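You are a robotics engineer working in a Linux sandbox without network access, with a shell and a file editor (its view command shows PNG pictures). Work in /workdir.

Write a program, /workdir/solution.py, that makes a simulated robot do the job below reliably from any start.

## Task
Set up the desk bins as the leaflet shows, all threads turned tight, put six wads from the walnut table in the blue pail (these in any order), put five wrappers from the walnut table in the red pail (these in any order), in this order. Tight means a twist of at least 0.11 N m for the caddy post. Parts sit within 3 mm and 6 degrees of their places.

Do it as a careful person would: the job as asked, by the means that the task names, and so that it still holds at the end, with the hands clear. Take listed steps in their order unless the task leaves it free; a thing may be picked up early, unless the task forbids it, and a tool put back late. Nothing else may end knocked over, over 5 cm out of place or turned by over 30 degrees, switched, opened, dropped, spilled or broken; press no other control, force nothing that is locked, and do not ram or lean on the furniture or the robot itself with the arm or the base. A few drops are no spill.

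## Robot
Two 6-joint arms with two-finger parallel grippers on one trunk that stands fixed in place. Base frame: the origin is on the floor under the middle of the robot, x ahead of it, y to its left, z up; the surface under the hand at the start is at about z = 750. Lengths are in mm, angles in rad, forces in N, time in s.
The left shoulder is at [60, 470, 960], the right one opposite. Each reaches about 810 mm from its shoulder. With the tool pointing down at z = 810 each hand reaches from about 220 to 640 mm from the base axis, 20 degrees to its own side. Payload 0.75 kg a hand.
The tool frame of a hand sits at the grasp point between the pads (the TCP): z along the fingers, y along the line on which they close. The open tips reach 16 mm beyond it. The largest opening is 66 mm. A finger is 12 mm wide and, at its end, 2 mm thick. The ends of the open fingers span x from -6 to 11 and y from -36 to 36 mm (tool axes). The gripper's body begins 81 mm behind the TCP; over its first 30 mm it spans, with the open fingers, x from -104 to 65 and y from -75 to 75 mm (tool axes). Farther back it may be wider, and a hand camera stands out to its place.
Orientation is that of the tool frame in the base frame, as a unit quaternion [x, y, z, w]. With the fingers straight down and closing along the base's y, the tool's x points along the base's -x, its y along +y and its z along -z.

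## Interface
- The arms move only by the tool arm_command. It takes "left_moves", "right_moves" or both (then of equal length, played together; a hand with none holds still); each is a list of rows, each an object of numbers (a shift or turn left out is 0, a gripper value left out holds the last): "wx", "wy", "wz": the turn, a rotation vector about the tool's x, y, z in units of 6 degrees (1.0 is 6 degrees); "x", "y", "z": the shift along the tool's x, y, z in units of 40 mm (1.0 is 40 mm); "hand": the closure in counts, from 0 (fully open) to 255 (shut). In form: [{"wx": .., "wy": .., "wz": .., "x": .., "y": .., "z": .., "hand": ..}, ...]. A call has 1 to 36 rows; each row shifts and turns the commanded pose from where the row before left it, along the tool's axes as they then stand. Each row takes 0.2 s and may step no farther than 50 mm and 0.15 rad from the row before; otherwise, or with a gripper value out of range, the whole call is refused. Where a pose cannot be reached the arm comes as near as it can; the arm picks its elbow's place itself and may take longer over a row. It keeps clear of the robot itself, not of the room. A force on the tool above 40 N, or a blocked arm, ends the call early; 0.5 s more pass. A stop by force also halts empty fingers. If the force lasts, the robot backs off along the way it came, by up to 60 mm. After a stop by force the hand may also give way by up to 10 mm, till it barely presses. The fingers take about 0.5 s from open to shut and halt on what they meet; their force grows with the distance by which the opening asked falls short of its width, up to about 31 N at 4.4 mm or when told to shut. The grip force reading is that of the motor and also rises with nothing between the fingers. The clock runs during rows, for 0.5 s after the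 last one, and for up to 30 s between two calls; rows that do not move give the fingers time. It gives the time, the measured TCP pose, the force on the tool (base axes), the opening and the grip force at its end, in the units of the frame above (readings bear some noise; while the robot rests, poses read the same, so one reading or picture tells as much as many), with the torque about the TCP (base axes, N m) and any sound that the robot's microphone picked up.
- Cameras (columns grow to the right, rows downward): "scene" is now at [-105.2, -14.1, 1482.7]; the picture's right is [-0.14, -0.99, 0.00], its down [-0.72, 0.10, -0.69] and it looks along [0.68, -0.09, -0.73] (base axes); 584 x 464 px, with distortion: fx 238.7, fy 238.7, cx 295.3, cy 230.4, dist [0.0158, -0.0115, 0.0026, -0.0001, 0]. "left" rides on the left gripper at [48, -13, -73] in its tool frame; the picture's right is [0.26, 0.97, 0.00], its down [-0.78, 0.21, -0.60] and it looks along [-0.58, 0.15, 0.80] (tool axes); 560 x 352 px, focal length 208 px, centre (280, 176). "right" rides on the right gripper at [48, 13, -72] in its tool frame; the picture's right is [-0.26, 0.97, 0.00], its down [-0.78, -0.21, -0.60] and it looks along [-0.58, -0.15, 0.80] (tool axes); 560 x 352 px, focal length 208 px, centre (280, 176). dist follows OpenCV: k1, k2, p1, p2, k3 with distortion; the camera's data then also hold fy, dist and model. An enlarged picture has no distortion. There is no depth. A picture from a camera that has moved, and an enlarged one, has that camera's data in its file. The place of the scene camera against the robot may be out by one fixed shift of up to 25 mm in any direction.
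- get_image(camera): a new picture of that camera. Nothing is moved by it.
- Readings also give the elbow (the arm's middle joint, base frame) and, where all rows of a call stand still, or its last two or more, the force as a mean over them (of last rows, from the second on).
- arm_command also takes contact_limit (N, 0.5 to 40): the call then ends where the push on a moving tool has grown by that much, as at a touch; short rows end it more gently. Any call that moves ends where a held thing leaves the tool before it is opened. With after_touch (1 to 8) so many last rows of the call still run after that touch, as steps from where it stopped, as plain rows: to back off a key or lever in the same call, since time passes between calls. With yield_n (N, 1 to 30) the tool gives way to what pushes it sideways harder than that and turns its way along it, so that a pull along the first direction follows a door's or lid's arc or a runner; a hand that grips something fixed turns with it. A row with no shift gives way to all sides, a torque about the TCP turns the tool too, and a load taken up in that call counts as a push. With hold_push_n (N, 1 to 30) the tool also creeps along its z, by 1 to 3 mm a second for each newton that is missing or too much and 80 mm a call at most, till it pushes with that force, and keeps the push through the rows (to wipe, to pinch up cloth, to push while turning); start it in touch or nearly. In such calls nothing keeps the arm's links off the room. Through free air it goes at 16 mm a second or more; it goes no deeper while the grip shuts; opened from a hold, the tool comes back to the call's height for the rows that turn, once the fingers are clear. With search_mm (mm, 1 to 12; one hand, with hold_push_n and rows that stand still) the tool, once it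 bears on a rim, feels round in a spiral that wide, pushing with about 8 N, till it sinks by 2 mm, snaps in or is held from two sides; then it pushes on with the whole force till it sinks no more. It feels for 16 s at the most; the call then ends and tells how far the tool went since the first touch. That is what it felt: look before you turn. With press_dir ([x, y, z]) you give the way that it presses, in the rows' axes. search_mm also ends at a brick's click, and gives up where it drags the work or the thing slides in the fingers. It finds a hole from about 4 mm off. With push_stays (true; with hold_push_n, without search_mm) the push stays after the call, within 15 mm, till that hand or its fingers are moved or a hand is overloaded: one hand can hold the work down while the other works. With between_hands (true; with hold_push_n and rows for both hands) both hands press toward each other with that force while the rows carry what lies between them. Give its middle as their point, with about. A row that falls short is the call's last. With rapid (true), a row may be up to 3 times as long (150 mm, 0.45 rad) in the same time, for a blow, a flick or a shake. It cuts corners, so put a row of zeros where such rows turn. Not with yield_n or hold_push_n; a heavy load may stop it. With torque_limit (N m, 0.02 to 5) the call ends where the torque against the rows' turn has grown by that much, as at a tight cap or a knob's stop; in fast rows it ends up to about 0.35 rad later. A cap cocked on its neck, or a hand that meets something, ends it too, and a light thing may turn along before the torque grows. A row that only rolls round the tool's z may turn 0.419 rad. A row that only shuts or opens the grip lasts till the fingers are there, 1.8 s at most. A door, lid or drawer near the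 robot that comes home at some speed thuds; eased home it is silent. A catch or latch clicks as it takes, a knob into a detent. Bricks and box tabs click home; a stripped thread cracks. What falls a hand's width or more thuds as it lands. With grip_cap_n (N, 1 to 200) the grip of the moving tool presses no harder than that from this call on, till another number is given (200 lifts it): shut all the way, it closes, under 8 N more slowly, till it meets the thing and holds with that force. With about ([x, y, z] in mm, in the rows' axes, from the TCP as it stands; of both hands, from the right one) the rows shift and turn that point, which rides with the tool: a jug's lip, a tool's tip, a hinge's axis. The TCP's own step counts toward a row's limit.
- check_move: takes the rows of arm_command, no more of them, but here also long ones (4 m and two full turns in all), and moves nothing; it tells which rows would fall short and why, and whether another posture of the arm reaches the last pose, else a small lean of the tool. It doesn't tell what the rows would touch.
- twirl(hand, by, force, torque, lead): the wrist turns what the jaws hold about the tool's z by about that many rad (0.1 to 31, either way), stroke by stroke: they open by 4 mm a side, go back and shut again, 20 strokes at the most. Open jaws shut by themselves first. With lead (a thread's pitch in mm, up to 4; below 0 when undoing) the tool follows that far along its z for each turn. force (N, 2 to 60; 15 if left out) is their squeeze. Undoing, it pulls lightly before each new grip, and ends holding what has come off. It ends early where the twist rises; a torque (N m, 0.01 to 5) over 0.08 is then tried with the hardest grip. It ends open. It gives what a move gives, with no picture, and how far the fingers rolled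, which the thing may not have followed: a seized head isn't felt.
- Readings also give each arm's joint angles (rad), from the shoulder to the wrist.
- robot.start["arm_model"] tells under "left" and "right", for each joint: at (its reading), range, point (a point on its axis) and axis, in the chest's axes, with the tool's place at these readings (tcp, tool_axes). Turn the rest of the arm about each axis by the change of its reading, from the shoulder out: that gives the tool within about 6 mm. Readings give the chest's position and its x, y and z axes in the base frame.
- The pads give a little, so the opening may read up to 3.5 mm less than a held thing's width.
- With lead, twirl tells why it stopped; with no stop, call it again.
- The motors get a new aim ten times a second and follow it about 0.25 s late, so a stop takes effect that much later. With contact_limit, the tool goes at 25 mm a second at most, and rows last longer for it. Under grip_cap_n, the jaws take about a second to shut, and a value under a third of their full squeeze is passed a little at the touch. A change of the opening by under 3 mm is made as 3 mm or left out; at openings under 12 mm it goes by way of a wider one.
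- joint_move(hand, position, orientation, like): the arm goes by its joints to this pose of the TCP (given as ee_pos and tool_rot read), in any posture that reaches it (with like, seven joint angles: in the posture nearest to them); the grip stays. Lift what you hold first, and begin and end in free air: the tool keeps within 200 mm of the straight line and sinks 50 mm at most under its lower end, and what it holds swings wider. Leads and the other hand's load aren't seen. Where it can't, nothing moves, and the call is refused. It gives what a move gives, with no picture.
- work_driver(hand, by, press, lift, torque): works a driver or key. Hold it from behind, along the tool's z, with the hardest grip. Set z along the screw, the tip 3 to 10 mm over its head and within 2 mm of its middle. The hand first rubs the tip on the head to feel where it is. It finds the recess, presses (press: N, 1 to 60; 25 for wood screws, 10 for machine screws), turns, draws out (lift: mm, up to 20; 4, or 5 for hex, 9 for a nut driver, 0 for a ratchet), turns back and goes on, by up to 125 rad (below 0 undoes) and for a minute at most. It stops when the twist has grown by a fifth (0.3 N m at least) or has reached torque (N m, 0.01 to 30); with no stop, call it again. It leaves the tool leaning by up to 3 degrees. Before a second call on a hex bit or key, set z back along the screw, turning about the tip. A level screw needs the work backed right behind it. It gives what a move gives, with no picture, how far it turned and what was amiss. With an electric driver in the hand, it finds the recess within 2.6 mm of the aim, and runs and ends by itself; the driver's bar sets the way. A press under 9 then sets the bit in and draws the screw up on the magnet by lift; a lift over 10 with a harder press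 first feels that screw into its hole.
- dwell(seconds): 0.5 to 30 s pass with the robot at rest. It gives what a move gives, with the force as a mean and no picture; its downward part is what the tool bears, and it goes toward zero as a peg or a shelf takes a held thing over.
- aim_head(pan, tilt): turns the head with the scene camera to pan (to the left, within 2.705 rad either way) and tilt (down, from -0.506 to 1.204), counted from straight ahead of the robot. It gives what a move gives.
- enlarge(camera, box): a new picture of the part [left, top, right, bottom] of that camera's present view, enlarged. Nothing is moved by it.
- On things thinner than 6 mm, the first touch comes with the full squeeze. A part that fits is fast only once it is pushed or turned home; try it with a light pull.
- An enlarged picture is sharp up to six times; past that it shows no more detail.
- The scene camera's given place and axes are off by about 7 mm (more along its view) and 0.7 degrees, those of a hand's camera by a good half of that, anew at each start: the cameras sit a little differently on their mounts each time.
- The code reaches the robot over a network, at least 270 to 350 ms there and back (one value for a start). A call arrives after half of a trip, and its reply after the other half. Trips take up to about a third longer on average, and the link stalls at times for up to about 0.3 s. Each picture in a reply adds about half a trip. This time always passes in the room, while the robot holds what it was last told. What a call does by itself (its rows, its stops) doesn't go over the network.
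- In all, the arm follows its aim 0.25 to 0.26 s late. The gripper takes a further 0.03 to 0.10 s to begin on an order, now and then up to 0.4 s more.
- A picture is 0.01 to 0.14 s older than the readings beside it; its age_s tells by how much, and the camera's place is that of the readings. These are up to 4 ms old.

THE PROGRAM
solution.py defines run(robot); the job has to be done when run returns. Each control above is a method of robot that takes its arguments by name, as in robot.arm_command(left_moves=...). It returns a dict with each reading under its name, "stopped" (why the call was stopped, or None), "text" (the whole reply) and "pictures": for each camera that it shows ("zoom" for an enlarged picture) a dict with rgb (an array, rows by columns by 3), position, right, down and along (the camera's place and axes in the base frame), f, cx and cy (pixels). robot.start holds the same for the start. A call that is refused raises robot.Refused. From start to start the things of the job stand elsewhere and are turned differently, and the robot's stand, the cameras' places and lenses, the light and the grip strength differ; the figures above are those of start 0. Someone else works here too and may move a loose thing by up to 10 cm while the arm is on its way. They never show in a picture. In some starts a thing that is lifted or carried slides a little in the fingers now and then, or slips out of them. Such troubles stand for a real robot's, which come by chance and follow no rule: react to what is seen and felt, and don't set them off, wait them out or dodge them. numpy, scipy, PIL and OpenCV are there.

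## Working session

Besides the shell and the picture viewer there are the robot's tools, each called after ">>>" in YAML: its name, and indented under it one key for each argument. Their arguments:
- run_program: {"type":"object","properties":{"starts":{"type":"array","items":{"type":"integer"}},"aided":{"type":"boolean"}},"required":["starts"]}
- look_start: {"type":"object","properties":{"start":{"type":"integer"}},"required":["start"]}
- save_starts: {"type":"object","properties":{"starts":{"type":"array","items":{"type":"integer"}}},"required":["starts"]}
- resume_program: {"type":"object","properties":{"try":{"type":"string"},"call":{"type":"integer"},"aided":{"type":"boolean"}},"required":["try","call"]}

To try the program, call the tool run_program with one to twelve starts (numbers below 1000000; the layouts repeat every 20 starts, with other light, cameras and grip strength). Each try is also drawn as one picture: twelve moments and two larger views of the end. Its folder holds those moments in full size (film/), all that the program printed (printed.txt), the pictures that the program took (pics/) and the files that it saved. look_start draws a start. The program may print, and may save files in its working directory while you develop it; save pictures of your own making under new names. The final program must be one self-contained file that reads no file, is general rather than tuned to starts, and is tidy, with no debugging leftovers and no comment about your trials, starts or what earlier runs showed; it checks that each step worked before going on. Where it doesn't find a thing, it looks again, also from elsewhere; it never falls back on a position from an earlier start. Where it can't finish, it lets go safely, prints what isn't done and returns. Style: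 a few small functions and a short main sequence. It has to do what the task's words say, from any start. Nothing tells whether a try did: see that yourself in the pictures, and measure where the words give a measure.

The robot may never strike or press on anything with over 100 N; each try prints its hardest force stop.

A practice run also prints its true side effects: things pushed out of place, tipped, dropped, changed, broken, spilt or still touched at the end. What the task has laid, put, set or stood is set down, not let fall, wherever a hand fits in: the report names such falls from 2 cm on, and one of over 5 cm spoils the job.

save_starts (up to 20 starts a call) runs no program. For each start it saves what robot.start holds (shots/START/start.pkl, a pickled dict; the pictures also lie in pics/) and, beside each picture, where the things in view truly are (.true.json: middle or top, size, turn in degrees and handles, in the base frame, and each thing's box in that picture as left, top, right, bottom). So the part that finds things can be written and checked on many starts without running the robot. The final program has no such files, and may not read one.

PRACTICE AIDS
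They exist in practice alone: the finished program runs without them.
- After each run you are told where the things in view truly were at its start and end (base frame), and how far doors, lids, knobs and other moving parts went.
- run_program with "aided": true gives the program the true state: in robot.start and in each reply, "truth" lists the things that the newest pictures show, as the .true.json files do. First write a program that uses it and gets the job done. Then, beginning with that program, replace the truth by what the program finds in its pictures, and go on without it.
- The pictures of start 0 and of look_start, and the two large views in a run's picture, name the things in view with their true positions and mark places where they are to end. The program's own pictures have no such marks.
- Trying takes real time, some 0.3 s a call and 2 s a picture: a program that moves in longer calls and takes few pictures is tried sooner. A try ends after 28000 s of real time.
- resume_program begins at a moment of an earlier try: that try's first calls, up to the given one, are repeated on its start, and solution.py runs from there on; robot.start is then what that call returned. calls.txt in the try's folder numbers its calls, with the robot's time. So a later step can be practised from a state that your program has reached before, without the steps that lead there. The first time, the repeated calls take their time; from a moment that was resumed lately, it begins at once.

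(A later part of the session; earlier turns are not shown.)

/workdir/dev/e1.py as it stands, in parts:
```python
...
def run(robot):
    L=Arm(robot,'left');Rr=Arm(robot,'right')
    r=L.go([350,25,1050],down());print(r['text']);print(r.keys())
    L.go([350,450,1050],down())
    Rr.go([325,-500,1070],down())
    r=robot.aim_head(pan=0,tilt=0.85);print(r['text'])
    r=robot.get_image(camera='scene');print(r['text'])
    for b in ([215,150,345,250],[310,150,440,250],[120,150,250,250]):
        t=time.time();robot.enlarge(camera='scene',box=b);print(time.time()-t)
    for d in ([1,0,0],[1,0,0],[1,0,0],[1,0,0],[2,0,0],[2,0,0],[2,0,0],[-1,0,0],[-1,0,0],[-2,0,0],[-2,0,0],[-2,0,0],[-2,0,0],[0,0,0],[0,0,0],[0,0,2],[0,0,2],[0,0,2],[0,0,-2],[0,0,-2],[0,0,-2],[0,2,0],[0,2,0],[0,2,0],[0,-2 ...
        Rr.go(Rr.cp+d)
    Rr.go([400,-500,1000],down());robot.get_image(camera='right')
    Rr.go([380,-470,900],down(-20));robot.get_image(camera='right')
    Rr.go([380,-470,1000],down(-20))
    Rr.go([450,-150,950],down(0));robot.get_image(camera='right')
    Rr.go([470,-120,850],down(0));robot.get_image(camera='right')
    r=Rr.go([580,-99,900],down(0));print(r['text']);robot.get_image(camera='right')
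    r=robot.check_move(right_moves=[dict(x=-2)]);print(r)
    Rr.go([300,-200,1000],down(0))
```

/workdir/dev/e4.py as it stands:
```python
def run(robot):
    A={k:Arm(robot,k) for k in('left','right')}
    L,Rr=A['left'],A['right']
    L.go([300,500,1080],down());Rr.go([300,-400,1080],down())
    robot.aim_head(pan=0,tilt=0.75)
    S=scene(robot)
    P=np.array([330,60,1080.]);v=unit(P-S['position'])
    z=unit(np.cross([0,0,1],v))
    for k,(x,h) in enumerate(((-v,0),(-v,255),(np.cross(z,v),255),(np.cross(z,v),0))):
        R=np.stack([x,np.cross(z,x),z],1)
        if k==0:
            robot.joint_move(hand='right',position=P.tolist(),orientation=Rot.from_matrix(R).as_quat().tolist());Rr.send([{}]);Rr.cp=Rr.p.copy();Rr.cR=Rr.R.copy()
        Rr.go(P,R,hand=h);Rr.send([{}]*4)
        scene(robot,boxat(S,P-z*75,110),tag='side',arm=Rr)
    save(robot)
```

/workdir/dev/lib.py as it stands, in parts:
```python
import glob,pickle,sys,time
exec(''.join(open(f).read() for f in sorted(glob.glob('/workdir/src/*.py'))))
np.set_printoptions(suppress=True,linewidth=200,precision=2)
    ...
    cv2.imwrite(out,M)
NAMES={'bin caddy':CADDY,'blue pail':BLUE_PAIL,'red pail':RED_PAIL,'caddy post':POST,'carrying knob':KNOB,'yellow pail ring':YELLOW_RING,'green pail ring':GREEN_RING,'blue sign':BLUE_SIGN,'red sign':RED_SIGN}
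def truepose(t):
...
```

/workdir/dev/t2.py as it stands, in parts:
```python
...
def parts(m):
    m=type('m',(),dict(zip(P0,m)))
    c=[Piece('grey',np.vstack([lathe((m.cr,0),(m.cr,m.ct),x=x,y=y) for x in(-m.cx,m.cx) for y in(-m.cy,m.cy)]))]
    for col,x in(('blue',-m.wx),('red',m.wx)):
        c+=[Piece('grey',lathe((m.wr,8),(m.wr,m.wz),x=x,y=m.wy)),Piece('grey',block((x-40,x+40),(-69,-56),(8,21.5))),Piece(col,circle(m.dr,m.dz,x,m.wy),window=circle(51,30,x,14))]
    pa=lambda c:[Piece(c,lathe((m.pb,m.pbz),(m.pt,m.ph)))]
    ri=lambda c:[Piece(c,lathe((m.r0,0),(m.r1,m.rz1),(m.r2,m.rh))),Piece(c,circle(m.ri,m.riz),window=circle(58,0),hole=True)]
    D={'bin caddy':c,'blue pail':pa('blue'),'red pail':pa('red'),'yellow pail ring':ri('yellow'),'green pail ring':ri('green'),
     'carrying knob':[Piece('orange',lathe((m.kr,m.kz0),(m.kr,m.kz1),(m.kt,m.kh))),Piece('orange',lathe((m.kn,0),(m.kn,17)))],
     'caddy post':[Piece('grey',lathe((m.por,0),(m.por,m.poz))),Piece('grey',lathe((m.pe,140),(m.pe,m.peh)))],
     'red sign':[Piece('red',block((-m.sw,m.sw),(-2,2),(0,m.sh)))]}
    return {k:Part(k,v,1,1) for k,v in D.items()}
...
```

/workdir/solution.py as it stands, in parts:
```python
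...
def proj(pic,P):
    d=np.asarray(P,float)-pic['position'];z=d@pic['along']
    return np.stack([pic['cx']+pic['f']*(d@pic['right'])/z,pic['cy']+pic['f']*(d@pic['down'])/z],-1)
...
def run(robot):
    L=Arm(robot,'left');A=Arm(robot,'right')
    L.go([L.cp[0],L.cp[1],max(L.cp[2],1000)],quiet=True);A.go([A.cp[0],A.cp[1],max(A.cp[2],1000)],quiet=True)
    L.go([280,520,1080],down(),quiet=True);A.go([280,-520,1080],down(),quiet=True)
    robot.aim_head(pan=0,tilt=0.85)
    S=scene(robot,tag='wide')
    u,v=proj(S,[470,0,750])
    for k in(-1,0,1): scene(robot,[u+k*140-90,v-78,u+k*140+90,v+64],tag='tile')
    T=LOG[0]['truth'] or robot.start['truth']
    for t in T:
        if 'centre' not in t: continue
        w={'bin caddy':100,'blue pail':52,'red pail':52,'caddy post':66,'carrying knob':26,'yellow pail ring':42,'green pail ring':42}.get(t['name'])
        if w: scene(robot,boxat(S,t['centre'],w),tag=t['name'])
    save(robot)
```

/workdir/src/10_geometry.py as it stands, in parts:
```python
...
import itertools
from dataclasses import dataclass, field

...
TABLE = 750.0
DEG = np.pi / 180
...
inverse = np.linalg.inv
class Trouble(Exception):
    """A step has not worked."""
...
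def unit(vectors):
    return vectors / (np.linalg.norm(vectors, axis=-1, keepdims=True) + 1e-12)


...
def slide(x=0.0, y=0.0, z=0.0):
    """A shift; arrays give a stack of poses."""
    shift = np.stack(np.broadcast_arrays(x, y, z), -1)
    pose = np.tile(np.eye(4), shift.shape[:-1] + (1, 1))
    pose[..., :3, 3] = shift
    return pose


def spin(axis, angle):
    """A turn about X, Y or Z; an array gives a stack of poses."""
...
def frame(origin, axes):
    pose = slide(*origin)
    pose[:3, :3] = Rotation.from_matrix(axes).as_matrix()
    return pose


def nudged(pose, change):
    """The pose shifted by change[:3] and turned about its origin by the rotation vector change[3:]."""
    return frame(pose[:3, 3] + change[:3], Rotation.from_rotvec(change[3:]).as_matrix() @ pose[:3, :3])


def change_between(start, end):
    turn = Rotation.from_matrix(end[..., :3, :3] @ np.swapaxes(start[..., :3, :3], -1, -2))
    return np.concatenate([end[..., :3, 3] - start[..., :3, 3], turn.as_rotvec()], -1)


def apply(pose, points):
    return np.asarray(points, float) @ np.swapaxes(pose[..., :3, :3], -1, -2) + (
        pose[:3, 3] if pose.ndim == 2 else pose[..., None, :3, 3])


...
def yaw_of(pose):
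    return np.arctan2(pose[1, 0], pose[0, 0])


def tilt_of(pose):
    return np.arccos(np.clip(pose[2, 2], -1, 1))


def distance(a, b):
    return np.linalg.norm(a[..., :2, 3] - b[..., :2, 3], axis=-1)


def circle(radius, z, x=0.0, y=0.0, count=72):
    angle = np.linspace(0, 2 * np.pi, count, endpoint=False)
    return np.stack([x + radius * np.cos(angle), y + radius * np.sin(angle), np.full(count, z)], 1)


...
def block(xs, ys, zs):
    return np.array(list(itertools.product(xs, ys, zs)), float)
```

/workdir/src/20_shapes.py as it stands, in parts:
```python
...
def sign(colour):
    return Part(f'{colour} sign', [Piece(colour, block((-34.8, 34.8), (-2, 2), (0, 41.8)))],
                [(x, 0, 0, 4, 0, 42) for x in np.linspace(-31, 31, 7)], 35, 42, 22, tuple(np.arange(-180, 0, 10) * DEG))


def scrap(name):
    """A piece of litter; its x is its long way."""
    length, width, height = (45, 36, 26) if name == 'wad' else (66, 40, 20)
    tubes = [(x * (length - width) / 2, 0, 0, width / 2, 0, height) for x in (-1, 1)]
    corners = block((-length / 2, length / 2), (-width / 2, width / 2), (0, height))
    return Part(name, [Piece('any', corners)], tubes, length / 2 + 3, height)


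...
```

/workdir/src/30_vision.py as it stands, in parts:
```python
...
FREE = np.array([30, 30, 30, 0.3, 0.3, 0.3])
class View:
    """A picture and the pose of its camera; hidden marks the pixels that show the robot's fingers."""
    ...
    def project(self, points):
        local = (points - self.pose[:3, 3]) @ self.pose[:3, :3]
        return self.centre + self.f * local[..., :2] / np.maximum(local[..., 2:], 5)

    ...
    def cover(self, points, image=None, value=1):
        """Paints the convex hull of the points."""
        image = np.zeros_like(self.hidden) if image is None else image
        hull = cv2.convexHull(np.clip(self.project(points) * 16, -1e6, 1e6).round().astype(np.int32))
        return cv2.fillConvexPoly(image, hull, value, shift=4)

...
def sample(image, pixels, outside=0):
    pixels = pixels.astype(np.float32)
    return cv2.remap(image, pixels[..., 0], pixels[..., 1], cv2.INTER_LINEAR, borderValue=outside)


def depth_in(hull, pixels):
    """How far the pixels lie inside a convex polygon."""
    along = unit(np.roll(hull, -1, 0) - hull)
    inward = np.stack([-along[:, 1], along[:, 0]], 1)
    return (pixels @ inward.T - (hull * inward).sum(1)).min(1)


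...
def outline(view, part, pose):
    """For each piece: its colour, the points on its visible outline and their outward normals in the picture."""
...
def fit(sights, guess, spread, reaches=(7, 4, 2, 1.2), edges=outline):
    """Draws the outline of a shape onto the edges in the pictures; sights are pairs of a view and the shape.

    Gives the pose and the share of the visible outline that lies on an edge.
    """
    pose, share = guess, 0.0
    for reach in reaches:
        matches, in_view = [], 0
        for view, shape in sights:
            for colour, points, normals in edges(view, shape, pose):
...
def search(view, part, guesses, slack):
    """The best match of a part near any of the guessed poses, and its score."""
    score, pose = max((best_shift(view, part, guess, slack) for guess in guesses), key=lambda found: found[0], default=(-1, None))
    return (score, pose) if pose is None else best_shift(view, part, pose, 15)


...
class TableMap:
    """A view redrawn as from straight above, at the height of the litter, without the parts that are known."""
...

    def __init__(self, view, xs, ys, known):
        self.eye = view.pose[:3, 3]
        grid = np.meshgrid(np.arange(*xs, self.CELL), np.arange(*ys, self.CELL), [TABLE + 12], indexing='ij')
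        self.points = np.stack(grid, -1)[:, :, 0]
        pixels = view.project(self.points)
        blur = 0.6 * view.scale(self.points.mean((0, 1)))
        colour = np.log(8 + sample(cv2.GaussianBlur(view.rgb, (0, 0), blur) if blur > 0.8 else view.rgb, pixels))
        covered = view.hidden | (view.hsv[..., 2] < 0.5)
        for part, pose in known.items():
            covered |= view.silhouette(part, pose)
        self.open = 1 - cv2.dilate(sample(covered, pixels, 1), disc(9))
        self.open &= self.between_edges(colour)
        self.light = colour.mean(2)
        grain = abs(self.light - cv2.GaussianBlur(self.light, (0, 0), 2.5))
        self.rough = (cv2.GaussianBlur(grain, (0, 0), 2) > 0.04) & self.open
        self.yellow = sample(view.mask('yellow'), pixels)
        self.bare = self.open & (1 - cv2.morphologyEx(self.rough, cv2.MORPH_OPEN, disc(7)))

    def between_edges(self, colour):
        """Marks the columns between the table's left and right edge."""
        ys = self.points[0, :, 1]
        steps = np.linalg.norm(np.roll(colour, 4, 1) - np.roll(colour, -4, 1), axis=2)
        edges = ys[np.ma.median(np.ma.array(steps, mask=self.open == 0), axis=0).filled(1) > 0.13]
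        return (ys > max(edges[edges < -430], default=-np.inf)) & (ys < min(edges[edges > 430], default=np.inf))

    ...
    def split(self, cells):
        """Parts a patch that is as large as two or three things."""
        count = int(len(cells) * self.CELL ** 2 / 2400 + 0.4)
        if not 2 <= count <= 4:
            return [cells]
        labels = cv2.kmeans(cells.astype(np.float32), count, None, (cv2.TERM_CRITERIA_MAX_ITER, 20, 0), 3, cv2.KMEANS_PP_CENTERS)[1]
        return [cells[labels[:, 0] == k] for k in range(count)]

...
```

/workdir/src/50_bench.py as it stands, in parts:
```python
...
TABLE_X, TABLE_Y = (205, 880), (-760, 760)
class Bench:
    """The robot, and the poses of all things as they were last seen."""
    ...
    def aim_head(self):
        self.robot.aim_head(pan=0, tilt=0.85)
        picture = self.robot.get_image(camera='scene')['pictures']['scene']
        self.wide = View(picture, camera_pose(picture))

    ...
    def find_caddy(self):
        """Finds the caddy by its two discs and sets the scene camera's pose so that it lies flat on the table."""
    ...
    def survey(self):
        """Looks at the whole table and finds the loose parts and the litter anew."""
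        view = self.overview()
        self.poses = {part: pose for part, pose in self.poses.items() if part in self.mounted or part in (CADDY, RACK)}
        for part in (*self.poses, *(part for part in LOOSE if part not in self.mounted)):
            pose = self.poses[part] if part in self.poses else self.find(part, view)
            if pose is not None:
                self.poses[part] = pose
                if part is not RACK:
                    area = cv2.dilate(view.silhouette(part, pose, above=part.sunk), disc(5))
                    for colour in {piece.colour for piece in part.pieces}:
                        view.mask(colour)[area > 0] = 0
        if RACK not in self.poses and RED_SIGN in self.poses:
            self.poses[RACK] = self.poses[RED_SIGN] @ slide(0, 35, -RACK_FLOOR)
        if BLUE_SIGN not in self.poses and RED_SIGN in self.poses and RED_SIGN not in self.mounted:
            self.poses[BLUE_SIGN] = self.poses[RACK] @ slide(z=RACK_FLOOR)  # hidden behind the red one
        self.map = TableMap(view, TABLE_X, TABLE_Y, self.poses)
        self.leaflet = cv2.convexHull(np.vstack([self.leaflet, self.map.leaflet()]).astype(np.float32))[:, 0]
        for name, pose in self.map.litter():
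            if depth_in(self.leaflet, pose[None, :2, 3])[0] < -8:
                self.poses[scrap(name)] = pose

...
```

View /tmp/m.png

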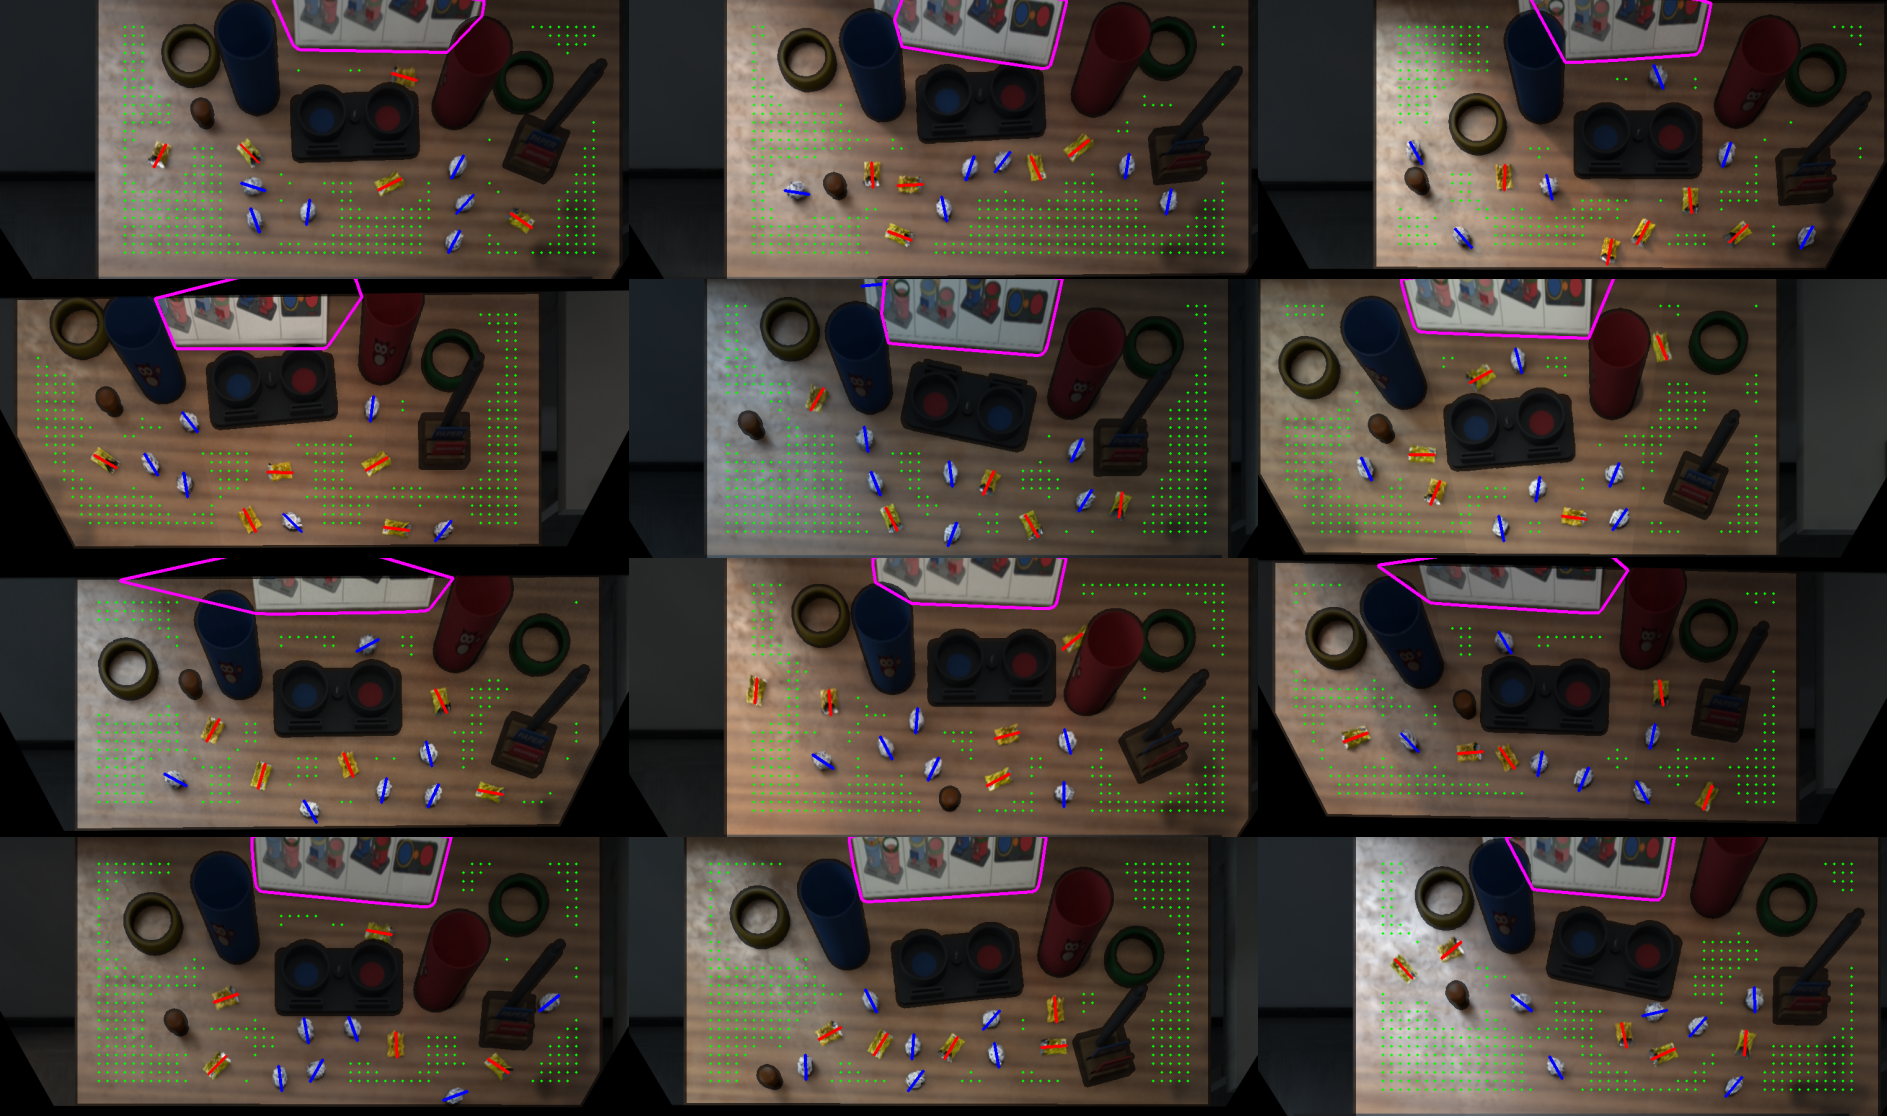

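```bash
cd /workdir; python3 - <<'E'
p='src/10_geometry.py';s=open(p).read()
s=s.replace("from dataclasses import dataclass, field","from dataclasses import dataclass, replace")
open(p,'w').write(s)
p='src/30_vision.py';s=open(p).read()
s=s.replace("def __init__(self, view, xs, ys, known):","def __init__(self, view, xs, ys, known, whole_table=False):")
s=s.replace("        self.open &= self.between_edges(colour)\n","        if whole_table:\n            self.open &= self.between_edges(colour)\n")
open(p,'w').write(s)
E
cat > src/40_arm.py <<'E'
# ---------------------------------------------------------------- the arms

UPPER_ARM, FOREARM, HAND = 305.9, 300.0, 199.7
LOWEST = np.array([-2.2, -1.2, 0.36, -2.4, 0.25, -2.92])
HIGHEST = np.array([2.2, 1.39, 2.6, 2.4, 2.10, 2.92])
DOWN = spin(Y, np.pi)
STICTION = np.array([0.05, 0.55, 0.3, 0.08, 0.06, 0.14]) * DEG  # how far each joint trails its command
DROOP = np.array([0, -0.35, 0, 0, -0.1, 0]) * DEG
ERROR_SPREAD = np.r_[np.array([0.7, 0.7, 0.9, 2.5, 2.5, 3.5]) * DEG,  # offsets of the joints
                     12, 12, 10, 0.5 * DEG, 0.5 * DEG,  # place of the shoulder
                     0.4, 0.4, 0.8, 0.2 * DEG, 0.2 * DEG, 0.2 * DEG]  # place of the camera
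FINGER = np.array([(16, -3.5, 8, 0, 2), (-20, -14, 16, 3, 18), (-47, -26, 26, 5, 28), (-80, -26, 26, 5, 28)])  # z, xs, ys
HAND_BOXES = (((-20, 35), (-75, 75), (-115, -79)), ((35, 65), (-38, 38), (-105, -72)),
              ((-104, -20), (-38, 38), (-160, -105)), ((-38, 38), (-38, 38), (-200, -115)))


def joint_frames(angles):
    """The frames of the six joints and of the tool, seen from the shoulder."""
    frames, pose = [], np.eye(4)
    for k, (axis, length) in enumerate(zip((Z, Y, Y, Z, Y, Z), (0, UPPER_ARM, FOREARM, 0, 0, HAND))):
        frames.append(pose @ spin(axis, angles[..., k]))
        pose = frames[-1] @ slide(z=length)
    return frames + [pose]


def joint_angles(tool, least_bend=0.0):
    """The angles that give the tool this pose, seen from the shoulder; a stretched arm where it is too far."""
    x, y, z = np.moveaxis(tool[..., :3, 3] - HAND * tool[..., :3, 2], -1, 0)
    bend = np.arccos(np.clip((x * x + y * y + z * z - UPPER_ARM ** 2 - FOREARM ** 2) / (2 * UPPER_ARM * FOREARM), -1, 1))
    swing, bend = np.arctan2(y, x), np.maximum(bend, least_bend)
    lift = np.arctan2(np.hypot(x, y), z) - np.arctan2(FOREARM * np.sin(bend), UPPER_ARM + FOREARM * np.cos(bend))
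    wrist = spin(Y, -lift - bend) @ spin(Z, -swing) @ tool
    return np.stack([swing, lift, bend, np.arctan2(wrist[..., 1, 2], wrist[..., 0, 2]),
                     np.arccos(np.clip(wrist[..., 2, 2], -1, 1)), np.arctan2(wrist[..., 2, 1], -wrist[..., 2, 0])], -1)


def leeway(angles):
    """How far the joints are from the nearest end of their ranges."""
    return np.minimum(angles - LOWEST, HIGHEST - angles).min(-1)


def finger_points(opening, side, depths=(16, 9, 2, -6, -14, -23, -34, -47, -63, -80)):
    sections = np.stack([np.interp(np.negative(depths), -FINGER[:, 0], column) for column in FINGER.T], 1)
    points = np.vstack([block((left, (left + right) / 2, right), (inner, outer), (z,)) for z, left, right, inner, outer in sections])
    return (points + [0, opening / 2, 0]) * [1, side, 1]


def finger_edges(view, opening, pose):
    """The outline of the fingertips in the hand's camera; pose is that of the tool, taken about the camera."""
    lines = (((13.9, 13.7, -11), (8.85, 2.8, 14.2), 12), ((6.6, 0, 16), (-2, 0, 16), 6), ((-1.8, 0.07, 14.2), (-13.9, 3.4, -20), 12))
    for (start, end, count), side in itertools.product(lines, (1, -1)):
        points = (np.linspace(start, end, count) + [0, opening / 2, 0]) * [1, side, 1] - view.pose[:3, 3]
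        along = unit(np.gradient(view.project(apply(pose, points)), axis=0))
        yield 'any', points, along @ [[0, 1], [-1, 0]]


def camera_pose(picture):
    return frame(picture['position'], np.stack([picture['right'], picture['down'], picture['along']], 1))


def zoom(robot, camera, wide, pixels, margin=8):
    """An enlarged picture that holds these pixels of the camera's wide view."""
    size = np.array(wide.rgb.shape[1::-1], float)
    pixels = np.clip(pixels + 0.5, 0, size)
    extent = size * np.clip(((np.ptp(pixels, axis=0) + 2 * margin) / size).max(), 0.07, 1)
    corner = np.clip((pixels.min(0) + pixels.max(0) - extent) / 2, 0, size - extent)
    return robot.enlarge(camera=camera, box=[*map(float, corner), *map(float, corner + extent)])['pictures']['zoom']


class Arm:
    """Moves an arm to true poses, making up for its calibrated errors and for the friction in its joints."""

    def __init__(self, robot, side):
        self.robot, self.side, self.sign = robot, side, 1 if side == 'left' else -1
        self.shoulder = slide(60, 470 * self.sign, 960)
        self.given_mount = frame((48.1, -12.7 * self.sign, -72.7), np.transpose(
            [[0.256 * self.sign, 0.9666, 0], [-0.7755, 0.2054 * self.sign, -0.597], [-0.5772, 0.1528 * self.sign, 0.8022]]))
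        self.mount = self.given_mount
        self.wide = View(robot.start['pictures'][side], self.mount)
        self.error, self.sightings = np.zeros(len(ERROR_SPREAD)), []
        self.home = joint_angles(slide(220, 50 * self.sign, 120) @ DOWN)
        self.load, self.load_pose = None, None  # the part in the hand and its pose in the tool's frame
        self.read(robot.start)
        self.aim = self.angles + DROOP

    def read(self, reply):
        tool = frame(reply[f'{self.side}_ee_pos'], Rotation.from_quat(reply[f'{self.side}_tool_rot']).as_matrix())
        self.angles = joint_angles(inverse(self.shoulder) @ tool)
        self.opening, self.force = reply[f'{self.side}_grip_width'], np.array(reply[f'{self.side}_contact_force'])
        return reply

    def true_frames(self, angles, error=None):
        error = self.error if error is None else error
        base = nudged(self.shoulder, np.r_[error[6:11], 0])
        return [base @ pose for pose in joint_frames(angles + error[:6])]

    def angles_for(self, pose, least_bend=0.0):
        base = nudged(self.shoulder, np.r_[self.error[6:11], 0])
        return joint_angles(inverse(base) @ pose, least_bend) - self.error[:6]

    def bearing(self, pose):
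        return np.arctan2(pose[..., 1, 3] - self.shoulder[1, 3], pose[..., 0, 3] - self.shoulder[0, 3])

    @property
    def pose(self):
        return self.true_frames(self.angles)[-1]

    def command(self, rows, **options):
        return self.read(self.robot.arm_command(**{f'{self.side}_moves': rows}, **options))

    def send(self, aims, speed, rest=0, **options):
        """Runs the command through these joint angles, at so many mm a row; gives why it was stopped, or None."""
        aims = np.vstack([self.aim, aims])
        aims = np.vstack([np.linspace(a, b, 2 + int(abs(b - a).max() / 0.02))[:-1] for a, b in zip(aims, aims[1:])] + [aims[-1]])
        poses = joint_frames(aims)[-1]
        steps = change_between(poses[:-1], poses[1:])
        spent = np.r_[0, np.cumsum(np.maximum(np.linalg.norm(steps[:, :3], axis=1) / speed,
                                              np.linalg.norm(steps[:, 3:], axis=1) / 0.14))]
        marks = np.r_[np.linspace(0, spent[-1], 2 + int(spent[-1])), [spent[-1]] * rest]
        aims = np.stack([np.interp(marks, spent, column) for column in aims.T], 1)
        poses = joint_frames(aims)[-1]
        steps = change_between(np.eye(4), inverse(poses[:-1]) @ poses[1:]) / np.repeat([40, 6 * DEG], 3)
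        rows = [dict(zip(('x', 'y', 'z', 'wx', 'wy', 'wz'), map(float, step))) for step in steps]
        for first in range(0, len(rows), 36):
            reply = self.command(rows[first:first + 36], **options)
            if reply['stopped'] or 'out of reach' in reply['text']:
                self.aim = self.angles + DROOP
                return reply['stopped'] or 'out of reach'
        self.aim = aims[-1]
        return None

    def follow(self, path, speed=40, **options):
        """Moves through a list of joint angles; the command leads each joint by its friction."""
        path = np.vstack([self.angles, path])
        lead = DROOP + STICTION * np.tanh(np.diff(path, axis=0) / (0.1 * DEG))
        return self.send(np.stack([path[:-1] + lead, path[1:] + lead], 1).reshape(-1, 6), speed, **options)

    def line(self, start, end):
        """The joint angles along the straight line between two poses, or as near to it as the arm reaches."""
        change = change_between(start, end)
        count = 2 + int(max(np.linalg.norm(change[:3]) / 20, np.linalg.norm(change[3:]) / 0.15))
        return self.angles_for(np.array([nudged(start, change * share) for share in np.linspace(0, 1, count)]), LOWEST[2] - 0.06)

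    def go(self, pose, speed=15, **options):
        return self.follow(self.line(self.pose, pose)[1:], speed, **options)

    def settle(self, pose, tolerance=0.6, tries=5):
        """Corrects the command until the tool has come to this pose."""
        goal = self.angles_for(pose, LOWEST[2] - 0.06)
        for _ in range(tries):
            off = change_between(self.pose, pose)
            if max(*abs(off[:3] / [1, 1, 2]), 100 * np.linalg.norm(off[3:])) < tolerance:
                break
            way = np.sign(goal - self.angles) * (abs(goal - self.angles) > 0.02 * DEG)
            lead = self.aim - self.angles
            self.send([goal + np.where(way * (lead - DROOP) < 0.7 * STICTION * abs(way), DROOP + 0.7 * way * STICTION, lead)], 20, rest=1)

    def grip(self, opening, **options):
        """Opens the fingers that far; 0 shuts them on what lies between."""
        self.command([{'hand': float(np.interp(opening, (0, 19, 35, 50, 66), (255, 180, 120, 60, 0)))}], **options)
        return self.opening

    def rest_at(self, angles):
        """Ends a move with a joint move, after which the commanded pose is known again."""
        tool = self.shoulder @ joint_frames(angles)[-1]
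        self.read(self.robot.joint_move(hand=self.side, position=tool[:3, 3].tolist(),
                                        orientation=Rotation.from_matrix(tool[:3, :3]).as_quat().tolist()))
        self.aim = angles

    def hide(self, view, whole_hand=False):
        """Marks where the fingers, or all of the hand, stand in a view."""
        for side in (1, -1):
            fingers = finger_points(self.opening - 1.6, side, (16, -20, -48)) * [1.1, 1.04, 1.03]
            view.cover(apply(self.pose, fingers), view.hidden)
        for box in HAND_BOXES if whole_hand else ():
            view.cover(apply(self.pose, block(*box)), view.hidden)
        return view

    def look(self, points):
        """An enlarged view of these points from the hand's camera."""
        picture = zoom(self.robot, self.side, self.wide, self.wide.project(apply(inverse(self.pose), points)))
        self.angles = joint_angles(inverse(self.shoulder) @ camera_pose(picture) @ inverse(self.given_mount))
        return self.hide(View(picture, self.pose @ nudged(self.mount, self.error[11:])))

    def find_fingers(self):
        """Finds where the camera sits on the hand, from its pictures of the fingertips."""
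        sights = []
        for opening in (36, 50, 66):
            self.grip(opening)
            picture = zoom(self.robot, self.side, self.wide, self.wide.project(block((-15, 20), (-46, 46), (-5, 16))))
            sights.append((View(picture, self.given_mount), self.opening))
        self.mount = fit_mount(sights, self.given_mount)

    def calibrate(self):
        """Fits the arm's errors to all sightings: joint angles, a landmark's pose in the camera and its true pose."""
        angles, seen, true = map(np.array, zip(*self.sightings))

        def misses(scaled):
            error = scaled * ERROR_SPREAD
            off = change_between(true, self.true_frames(angles, error)[-1] @ nudged(self.mount, error[11:]) @ seen)
            return np.r_[(off / [0.6, 0.6, 0.8, 0.3 * DEG, 0.3 * DEG, 0.15 * DEG]).ravel(), scaled]

        self.error = least_squares(misses, self.error / ERROR_SPREAD, loss='soft_l1', f_scale=1.5).x * ERROR_SPREAD


def fit_mount(sights, mount):
    guess = slide(*mount[:3, 3])
    shifts = block(*[np.arange(-11, 11.1)] * 3)
    scores = 0
    for view, opening in sights:
        for _, points, normals in finger_edges(view, opening, guess):
            pixels = view.project(apply(guess, points[::2]) + shifts[:, None])
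            step = sample(view.rgb, pixels + 4 * normals[::2]) - sample(view.rgb, pixels - 4 * normals[::2])
            scores = scores + np.minimum(np.linalg.norm(step, axis=2), 25).sum(1)
    found, share = fit(sights, slide(*shifts[scores.argmax()]) @ guess, np.repeat([3, 0.15 * DEG], 3), (1.5, 1, 0.6), finger_edges)
    return guess @ inverse(found) @ mount


E
python3 - <<'E'
p='/workdir/src/50_bench.py';s=open(p).read()
s=s.replace("TableMap(view, TABLE_X, TABLE_Y, self.poses)","TableMap(view, TABLE_X, TABLE_Y, self.poses, whole_table=True)")
s=s.replace("if depth_in(self.leaflet, pose[None, :2, 3])[0] < -8:","if depth_in(self.leaflet, pose[None, :2, 3])[0] < -8 and pose[0, 3] < TABLE_X[1] - 60:")
open(p,'w').write(s)
E
cat > src/60_routes.py <<'E'
# ---------------------------------------------------------------- keeping clear

PLATFORM_X, PLATFORM_TOP = 210.0, 835.0


def box_points(*spans):
    points = block(*(np.linspace(a, b, 2 + int((b - a) / 25)) for a, b in spans))
    return points[((points == points.min(0)) | (points == points.max(0))).any(1)]


HAND_POINTS = np.vstack([box_points(*box) for box in HAND_BOXES])


class Room:
    """The table, the robot's platform, the leaflet and the things on the table, save those left out."""

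    def __init__(self, bench, without=()):
        tubes = [(*apply(pose, [x, y, 0])[:2], middle, half, pose[2, 3] + bottom, pose[2, 3] + top)
                 for part, pose in bench.poses.items() if part not in without for x, y, middle, half, bottom, top in part.tubes]
        for a, b in zip(bench.leaflet, np.roll(bench.leaflet, 1, 0)):
            tubes += [(x + 12, y, 0, 15, TABLE, TABLE + 330) for x, y in np.linspace(a, b, 2 + int(np.linalg.norm(b - a) / 18))[1:]]
        self.tubes = np.array(tubes, np.float32)

    def gaps(self, points, enough=40):
        """The distance of each point from the nearest thing, as far as it is below enough."""
        x, y, z = np.moveaxis(points.astype(np.float32), -1, 0)
        platform = np.maximum(0.9 * (x - PLATFORM_X) + 0.4 * (z - TABLE), z - PLATFORM_TOP)
        gaps = np.minimum(np.minimum(z - TABLE, platform), enough)
        for middle_x, middle_y, middle, half, bottom, top in self.tubes:
            span = middle + half + enough
            near = (abs(x - middle_x) < span) & (abs(y - middle_y) < span) & (z < top + enough)
            beside = abs(np.hypot(x[near] - middle_x, y[near] - middle_y) - middle) - half
            above = np.maximum(z[near] - top, bottom - z[near])
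            gap = np.hypot(np.maximum(beside, 0), np.maximum(above, 0)) + np.minimum(np.maximum(beside, above), 0)
            gaps[near] = np.minimum(gaps[near], gap)
        return gaps

    def clearance(self, arm, angles, opening, load=None, enough=40):
        """For each row of joint angles, how near the hand, the forearm and the load's points come to anything."""
        frames = arm.true_frames(np.reshape(angles, (-1, 6)))
        tip = np.vstack([finger_points(opening, 1), finger_points(opening, -1), np.empty((0, 3)) if load is None else load])
        forearm = apply(frames[2], block((0,), (0,), np.linspace(120, FOREARM, 5)))
        return np.min([self.gaps(apply(frames[-1], tip), enough).min(1), self.gaps(apply(frames[-1], HAND_POINTS), enough + 4).min(1) - 4,
                       self.gaps(forearm, enough + 50).min(1) - 50], 0)


def load_points(arm):
    if arm.load is None:
        return None
    corners = arm.load.corners
    return apply(arm.load_pose, corners[::1 + len(corners) // 80])


def route(room, arm, goal, margin):
    """The lowest way up, over and down to the goal's joint angles that keeps clear, else the clearest."""
    start, end = arm.pose, arm.true_frames(goal)[-1]
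    at_ends = room.clearance(arm, [arm.angles, goal], arm.opening, load_points(arm), margin)
    options = []
    for height in min(start[2, 3], end[2, 3]) + np.arange(0, 360, 20):
        up = arm.line(start, slide(z=max(height - start[2, 3], 0)) @ start)
        down = arm.line(slide(z=max(height - end[2, 3], 0)) @ end, end)
        over = np.linspace(up[-1], down[0], 2 + int(abs(down[0] - up[-1]).max() / 0.05))
        path = np.vstack([up, over, down])
        needed = np.repeat([0.7 * at_ends[0] - 1, margin - 1, 0.7 * at_ends[1] - 1], [len(up), len(over), len(down)])
        gaps = room.clearance(arm, path, arm.opening, load_points(arm), margin)
        if leeway(path).min() > -0.15:
            if (gaps >= needed).all():
                return path
            options.append(((gaps - np.minimum(needed, 8)).min(), path))
    spare, path = max(options, key=lambda option: option[0], default=(-99, None))
    if spare < -4:
        raise Trouble(f'the {arm.side} arm has no clear way')
    return path


def travel(bench, arm, goal, margin=22):
    """Takes the hand, and what it holds, to these joint angles."""
    if abs(goal - arm.angles).max() > 0.02:
        stopped = arm.follow(route(Room(bench, [arm.load]), arm, goal, margin), 30 if arm.load else 42)
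        if stopped:
            raise Trouble(f'the {arm.side} arm was stopped: {stopped}')


def park(bench, *arms, margin=22):
    """Takes the arms out of the scene camera's sight."""
    for arm in arms or bench.arms:
        if abs(arm.home - arm.angles).max() > 0.05:
            travel(bench, arm, arm.home, margin)
            arm.rest_at(arm.home)


# ---------------------------------------------------------------- calibrating the arms

def viewpoints(bench, arm, count, margin):
    """Joint angles that show the caddy to the hand's camera, as unlike each other and the earlier ones as may be."""
    bearing, slant, roll, away = np.random.default_rng(len(arm.sightings)).uniform(
        (-np.pi, 0, -np.pi, 190), (np.pi, 58 * DEG, np.pi, 380), (2500, 4)).T
    tools = (bench.poses[CADDY] @ spin(Z, bearing) @ spin(Y, slant) @ slide(z=away) @ DOWN @ spin(Z, roll)
             @ spin(Y, 20 * DEG) @ slide(*-arm.mount[:3, 3]))
    angles = arm.angles_for(tools)
    good = (leeway(angles) > 0.1) & (abs(angles[:, 3]) < 1.3) & (tools[:, 2, 2] < -0.5) & (tools[:, 1, 3] * arm.sign > -200)
    angles = angles[good][:300]
    angles = angles[Room(bench).clearance(arm, angles, 66, enough=margin + 1) > margin]
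    chosen = [sighting[0] for sighting in arm.sightings] or [arm.home]
    for _ in range(min(count, len(angles))):
        unlike = np.linalg.norm((angles[:, None] - chosen) * [1.5, 1.5, 1.5, 1.2, 1.2, 0.5], axis=2).min(1)
        chosen.append(angles[unlike.argmax()])
    return sorted(chosen[max(len(arm.sightings), 1):], key=lambda angles: angles[5])


def sight_caddy(bench, arm):
    """Finds the caddy in the hand's camera, and refits the arm's errors so that it lies where the scene camera saw it."""
    caddy, rough = bench.poses[CADDY], len(arm.sightings) < 3
    view = arm.look(apply(caddy, block((-150, 150), (-74, 74), (0, 30)) * (1.35 if rough else 1.05)))
    guess = search(view, CADDY, [caddy @ spin(Z, turn * DEG) for turn in (-6, 0, 6)], 70)[1] if rough else caddy
    pose, share = fit([(view, CADDY)], guess, FREE, (14, 8, 4, 2, 1.2, 1.2) if rough else (6, 4, 2, 1.2, 1.2))
    if share > 0.6:
        arm.sightings.append((arm.angles, inverse(view.pose) @ pose, caddy))
        arm.calibrate()


def calibrate(bench, arm, count, margin):
    goal = len(arm.sightings) + count - 1
    for _ in range(3):
        for angles in viewpoints(bench, arm, goal + 1 - len(arm.sightings), margin):
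            travel(bench, arm, angles, margin - 10)
            sight_caddy(bench, arm)
        if len(arm.sightings) >= goal:
            return park(bench, arm)
    raise Trouble(f"the {arm.side} hand's camera does not find the caddy")


def get_ready(bench):
    for arm in bench.arms:
        start = arm.pose
        arm.follow(np.vstack([arm.line(start, slide(z=max(1040 - start[2, 3], 0)) @ start), arm.home]))
        arm.rest_at(arm.home)
    bench.aim_head()
    bench.find_caddy()
    bench.survey()
    for arm in bench.arms:
        arm.find_fingers()
        calibrate(bench, arm, 5, 60)


E
cat > dev/tail.py <<'E'


# ================================================================ development hooks
import pickle, base64, zlib, time, traceback, functools
np.set_printoptions(suppress=True, linewidth=200, precision=1)
NAMES={'bin caddy':CADDY,'blue pail':BLUE_PAIL,'red pail':RED_PAIL,'caddy post':POST,'carrying knob':KNOB,'yellow pail ring':YELLOW_RING,'green pail ring':GREEN_RING,'blue sign':BLUE_SIGN,'red sign':RED_SIGN,'rack':RACK}
LOGF=open('trace.txt','w')
class Spy:
    def __init__(s,robot,n=0): s.r=robot;s.start=robot.start;s.Refused=robot.Refused;s.n=n;s.last=robot.start;s.truth=None
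    def __getattr__(s,name):
        f=getattr(s.r,name)
        def call(**k):
            s.n+=1
            r=f(**k);s.last=r
            if r.get('truth') and r.get('pictures'): s.truth=r['truth']
            if name not in('enlarge','get_image','check_move'):
                side=k.get('hand') or ('left' if 'left_moves' in k else 'right');rows=k.get(side+'_moves',[])
                o={a:b for a,b in k.items() if a not in('left_moves','right_moves','hand','position','orientation')}
                extra=[l for l in r['text'].split('\n') if not l.startswith(('left_','right_','time_s','chest','head','truth'))]
                log(f"   {name[:5]} {side[0]} n={len(rows)} {o or ''} p={np.array(r[side+'_ee_pos'])} F={np.array(r[side+'_contact_force'])} w={r[side+'_grip_width']} t={r['time_s']}",*[e[:260] for e in extra])
            return r
        return call
SPY=None
def log(*a): print(f'[{SPY.n}]',*a,file=LOGF,flush=True)
def say(*a): log('##',*a);print(f'[{SPY.n}]',*a)
def show(x):
    if isinstance(x,Part): return x.name
    if isinstance(x,Arm): return x.side
    if isinstance(x,np.ndarray) and x.shape==(4,4): return f"<{x[:3,3]} y{yaw_of(x)/DEG:.1f} t{min(tilt_of(x),np.pi-tilt_of(x))/DEG:.1f}>"
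    if isinstance(x,np.ndarray): return str(x) if x.size<8 else f'a{x.shape}'
    if isinstance(x,(tuple,list)): return '('+','.join(show(y) for y in x[:4])+')'
    if isinstance(x,(float,np.floating)): return f'{x:.2f}'
    if isinstance(x,(int,str,bool,np.bool_)) or x is None: return str(x)
    return '.'
def traced(f,enter=False):
    @functools.wraps(f)
    def g(*a,**k):
        if enter: log('>',f.__name__,*[show(x) for x in a if not isinstance(x,Bench)])
        t=time.process_time()
        try: r=f(*a,**k)
        except Trouble as e:
            log('!',f.__name__,e);raise
        if not enter or r is not None: log('=',f.__name__,*[show(x) for x in a if not isinstance(x,Bench)],'->',show(r),f'{time.process_time()-t:.1f}s')
        return r
    return g
_fit=fit
def fit(sights,guess,*a,**k):
    pose,share=_fit(sights,guess,*a,**k)
    if isinstance(sights[0][1],Part):
        if sights[0][0].rgb.shape[1]<900:
            log('  fit',sights[0][1].name,show(pose),'d',change_between(guess,pose)/[1,1,1,DEG,DEG,DEG],f'share {share:.2f}')
            for j,(v,part) in enumerate(sights):
                im=(255*(np.clip(v.rgb[:,:,::-1],0,255)/255.)**.7).astype(np.uint8);im[v.hidden>0]//=2
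                for c,P,n in outline(v,part,pose):
                    for u in v.project(apply(pose,P)):
                        if np.all(abs(u)<3000): cv2.circle(im,tuple(int(round(q*16)) for q in u),9,(255,255,255),-1,cv2.LINE_AA,4)
                cv2.imwrite(f'fit{SPY.n:04d}_{j}.jpg',im)
    return pose,share
_settle=Arm.settle
def settle(self,pose,*a,**k):
    n=SPY.n;d0=change_between(pose,self.pose)/[1,1,1,DEG,DEG,DEG];r=_settle(self,pose,*a,**k)
    log('  settle',d0,'->',change_between(pose,self.pose)/[1,1,1,DEG,DEG,DEG],SPY.n-n);return r
Arm.settle=settle
class Pk(pickle.Pickler):
    def persistent_id(s,o):
        if isinstance(o,Part): return next((('n',k) for k,v in NAMES.items() if v is o),('s',o.name,id(o)))
        if isinstance(o,Spy): return ('r',)
class Up(pickle.Unpickler):
    made={}
    def persistent_load(s,i):
        return NAMES[i[1]] if i[0]=='n' else SPY if i[0]=='r' else s.made.setdefault(i,scrap(i[1]))
def checkpoint(b,tag):
    v=lambda w:dict(f=w.f,cx=w.centre[0]+.5,cy=w.centre[1]+.5,shape=w.rgb.shape,pose=w.pose)
    d={k:x for k,x in vars(b).items() if k not in('left','right','arms','wide','map')}
    d['wide']=v(b.wide);d['arms']=[dict(vars(a),wide=v(a.wide)) for a in b.arms]
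    with open(f'state{SPY.n}.pkl','wb') as f: Pk(f).dump(d)
    log('checkpoint',tag,SPY.n)
def restore(blob):
    import io
    d=Up(io.BytesIO(zlib.decompress(base64.b64decode(blob)))).load()
    v=lambda w:View(dict(w,rgb=np.zeros(w['shape'],np.uint8)),w['pose'])
    b=Bench.__new__(Bench);arms=[]
    for x in d.pop('arms'):
        a=Arm.__new__(Arm);vars(a).update(x);a.wide=v(a.wide);a.read(SPY.start);arms.append(a)
    vars(b).update(d);b.wide=v(b.wide);b.left,b.right=b.arms=tuple(arms);b.map=None
    return b
def begin(robot):
    global SPY
    SPY=Spy(robot,RESUME[0] if RESUME else 0)
    for n in TRACE:
        if n in globals(): globals()[n]=traced(globals()[n],True)
    return restore(RESUME[1]) if RESUME else Bench(SPY)
TRACE='travel park calibrate take put release lift move relay fetch_caddy clear_way drag hover attempt hand_over'.split()
E
cat > dev/build.py <<'E'
#!/usr/bin/env python3
# build.py [experiment.py [runs/NNN_startS/stateK.pkl]]
import sys,glob,base64,zlib,re
s=''.join(open(f).read() for f in sorted(glob.glob('/workdir/src/*.py')))
if len(sys.argv)>1:
    r='None'
    if len(sys.argv)>2:
        r=repr((int(re.findall(r'state(\d+)',sys.argv[2])[0]),base64.b64encode(zlib.compress(open(sys.argv[2],'rb').read())).decode()))
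    s+=open('/workdir/dev/tail.py').read()+f'RESUME={r}\n'+open(sys.argv[1]).read()
open('/workdir/solution.py','w').write(s.rstrip()+'\n');compile(s,'s','exec')
E
chmod +x dev/build.py
cat > dev/x1.py <<'E'
def run(robot):
    b=begin(robot)
    get_ready(b)
    checkpoint(b,'ready')
    for a in b.arms:
        say(a.side,len(a.sightings),a.error[:6]/DEG,a.error[6:9],a.error[9:11]/DEG,change_between(a.given_mount,a.mount)[:3])
    A=b.right
    for p in (slide(350,-80,900)@DOWN, slide(350,-80,850)@DOWN,slide(353,-78,850)@DOWN,slide(350,-76,853)@DOWN,slide(350,-76,820)@DOWN,slide(350,-76,880)@DOWN):
        if distance(p,A.pose)>50: travel(b,A,A.angles_for(p))
        else: A.go(p)
        A.settle(p)
    for x in (230,215,200,185,170):
        A0=A.shoulder@joint_frames(A.aim)[-1];d=inverse(A0)@slide(x,-80,790)@DOWN
        say(x,SPY.check_move(right_moves=[dict(zip('xyz',map(float,d[:3,3]/40)))])['text'][:200])
    park(b)
E
dev/build.py dev/x1.py
```

```text
(no output)
```

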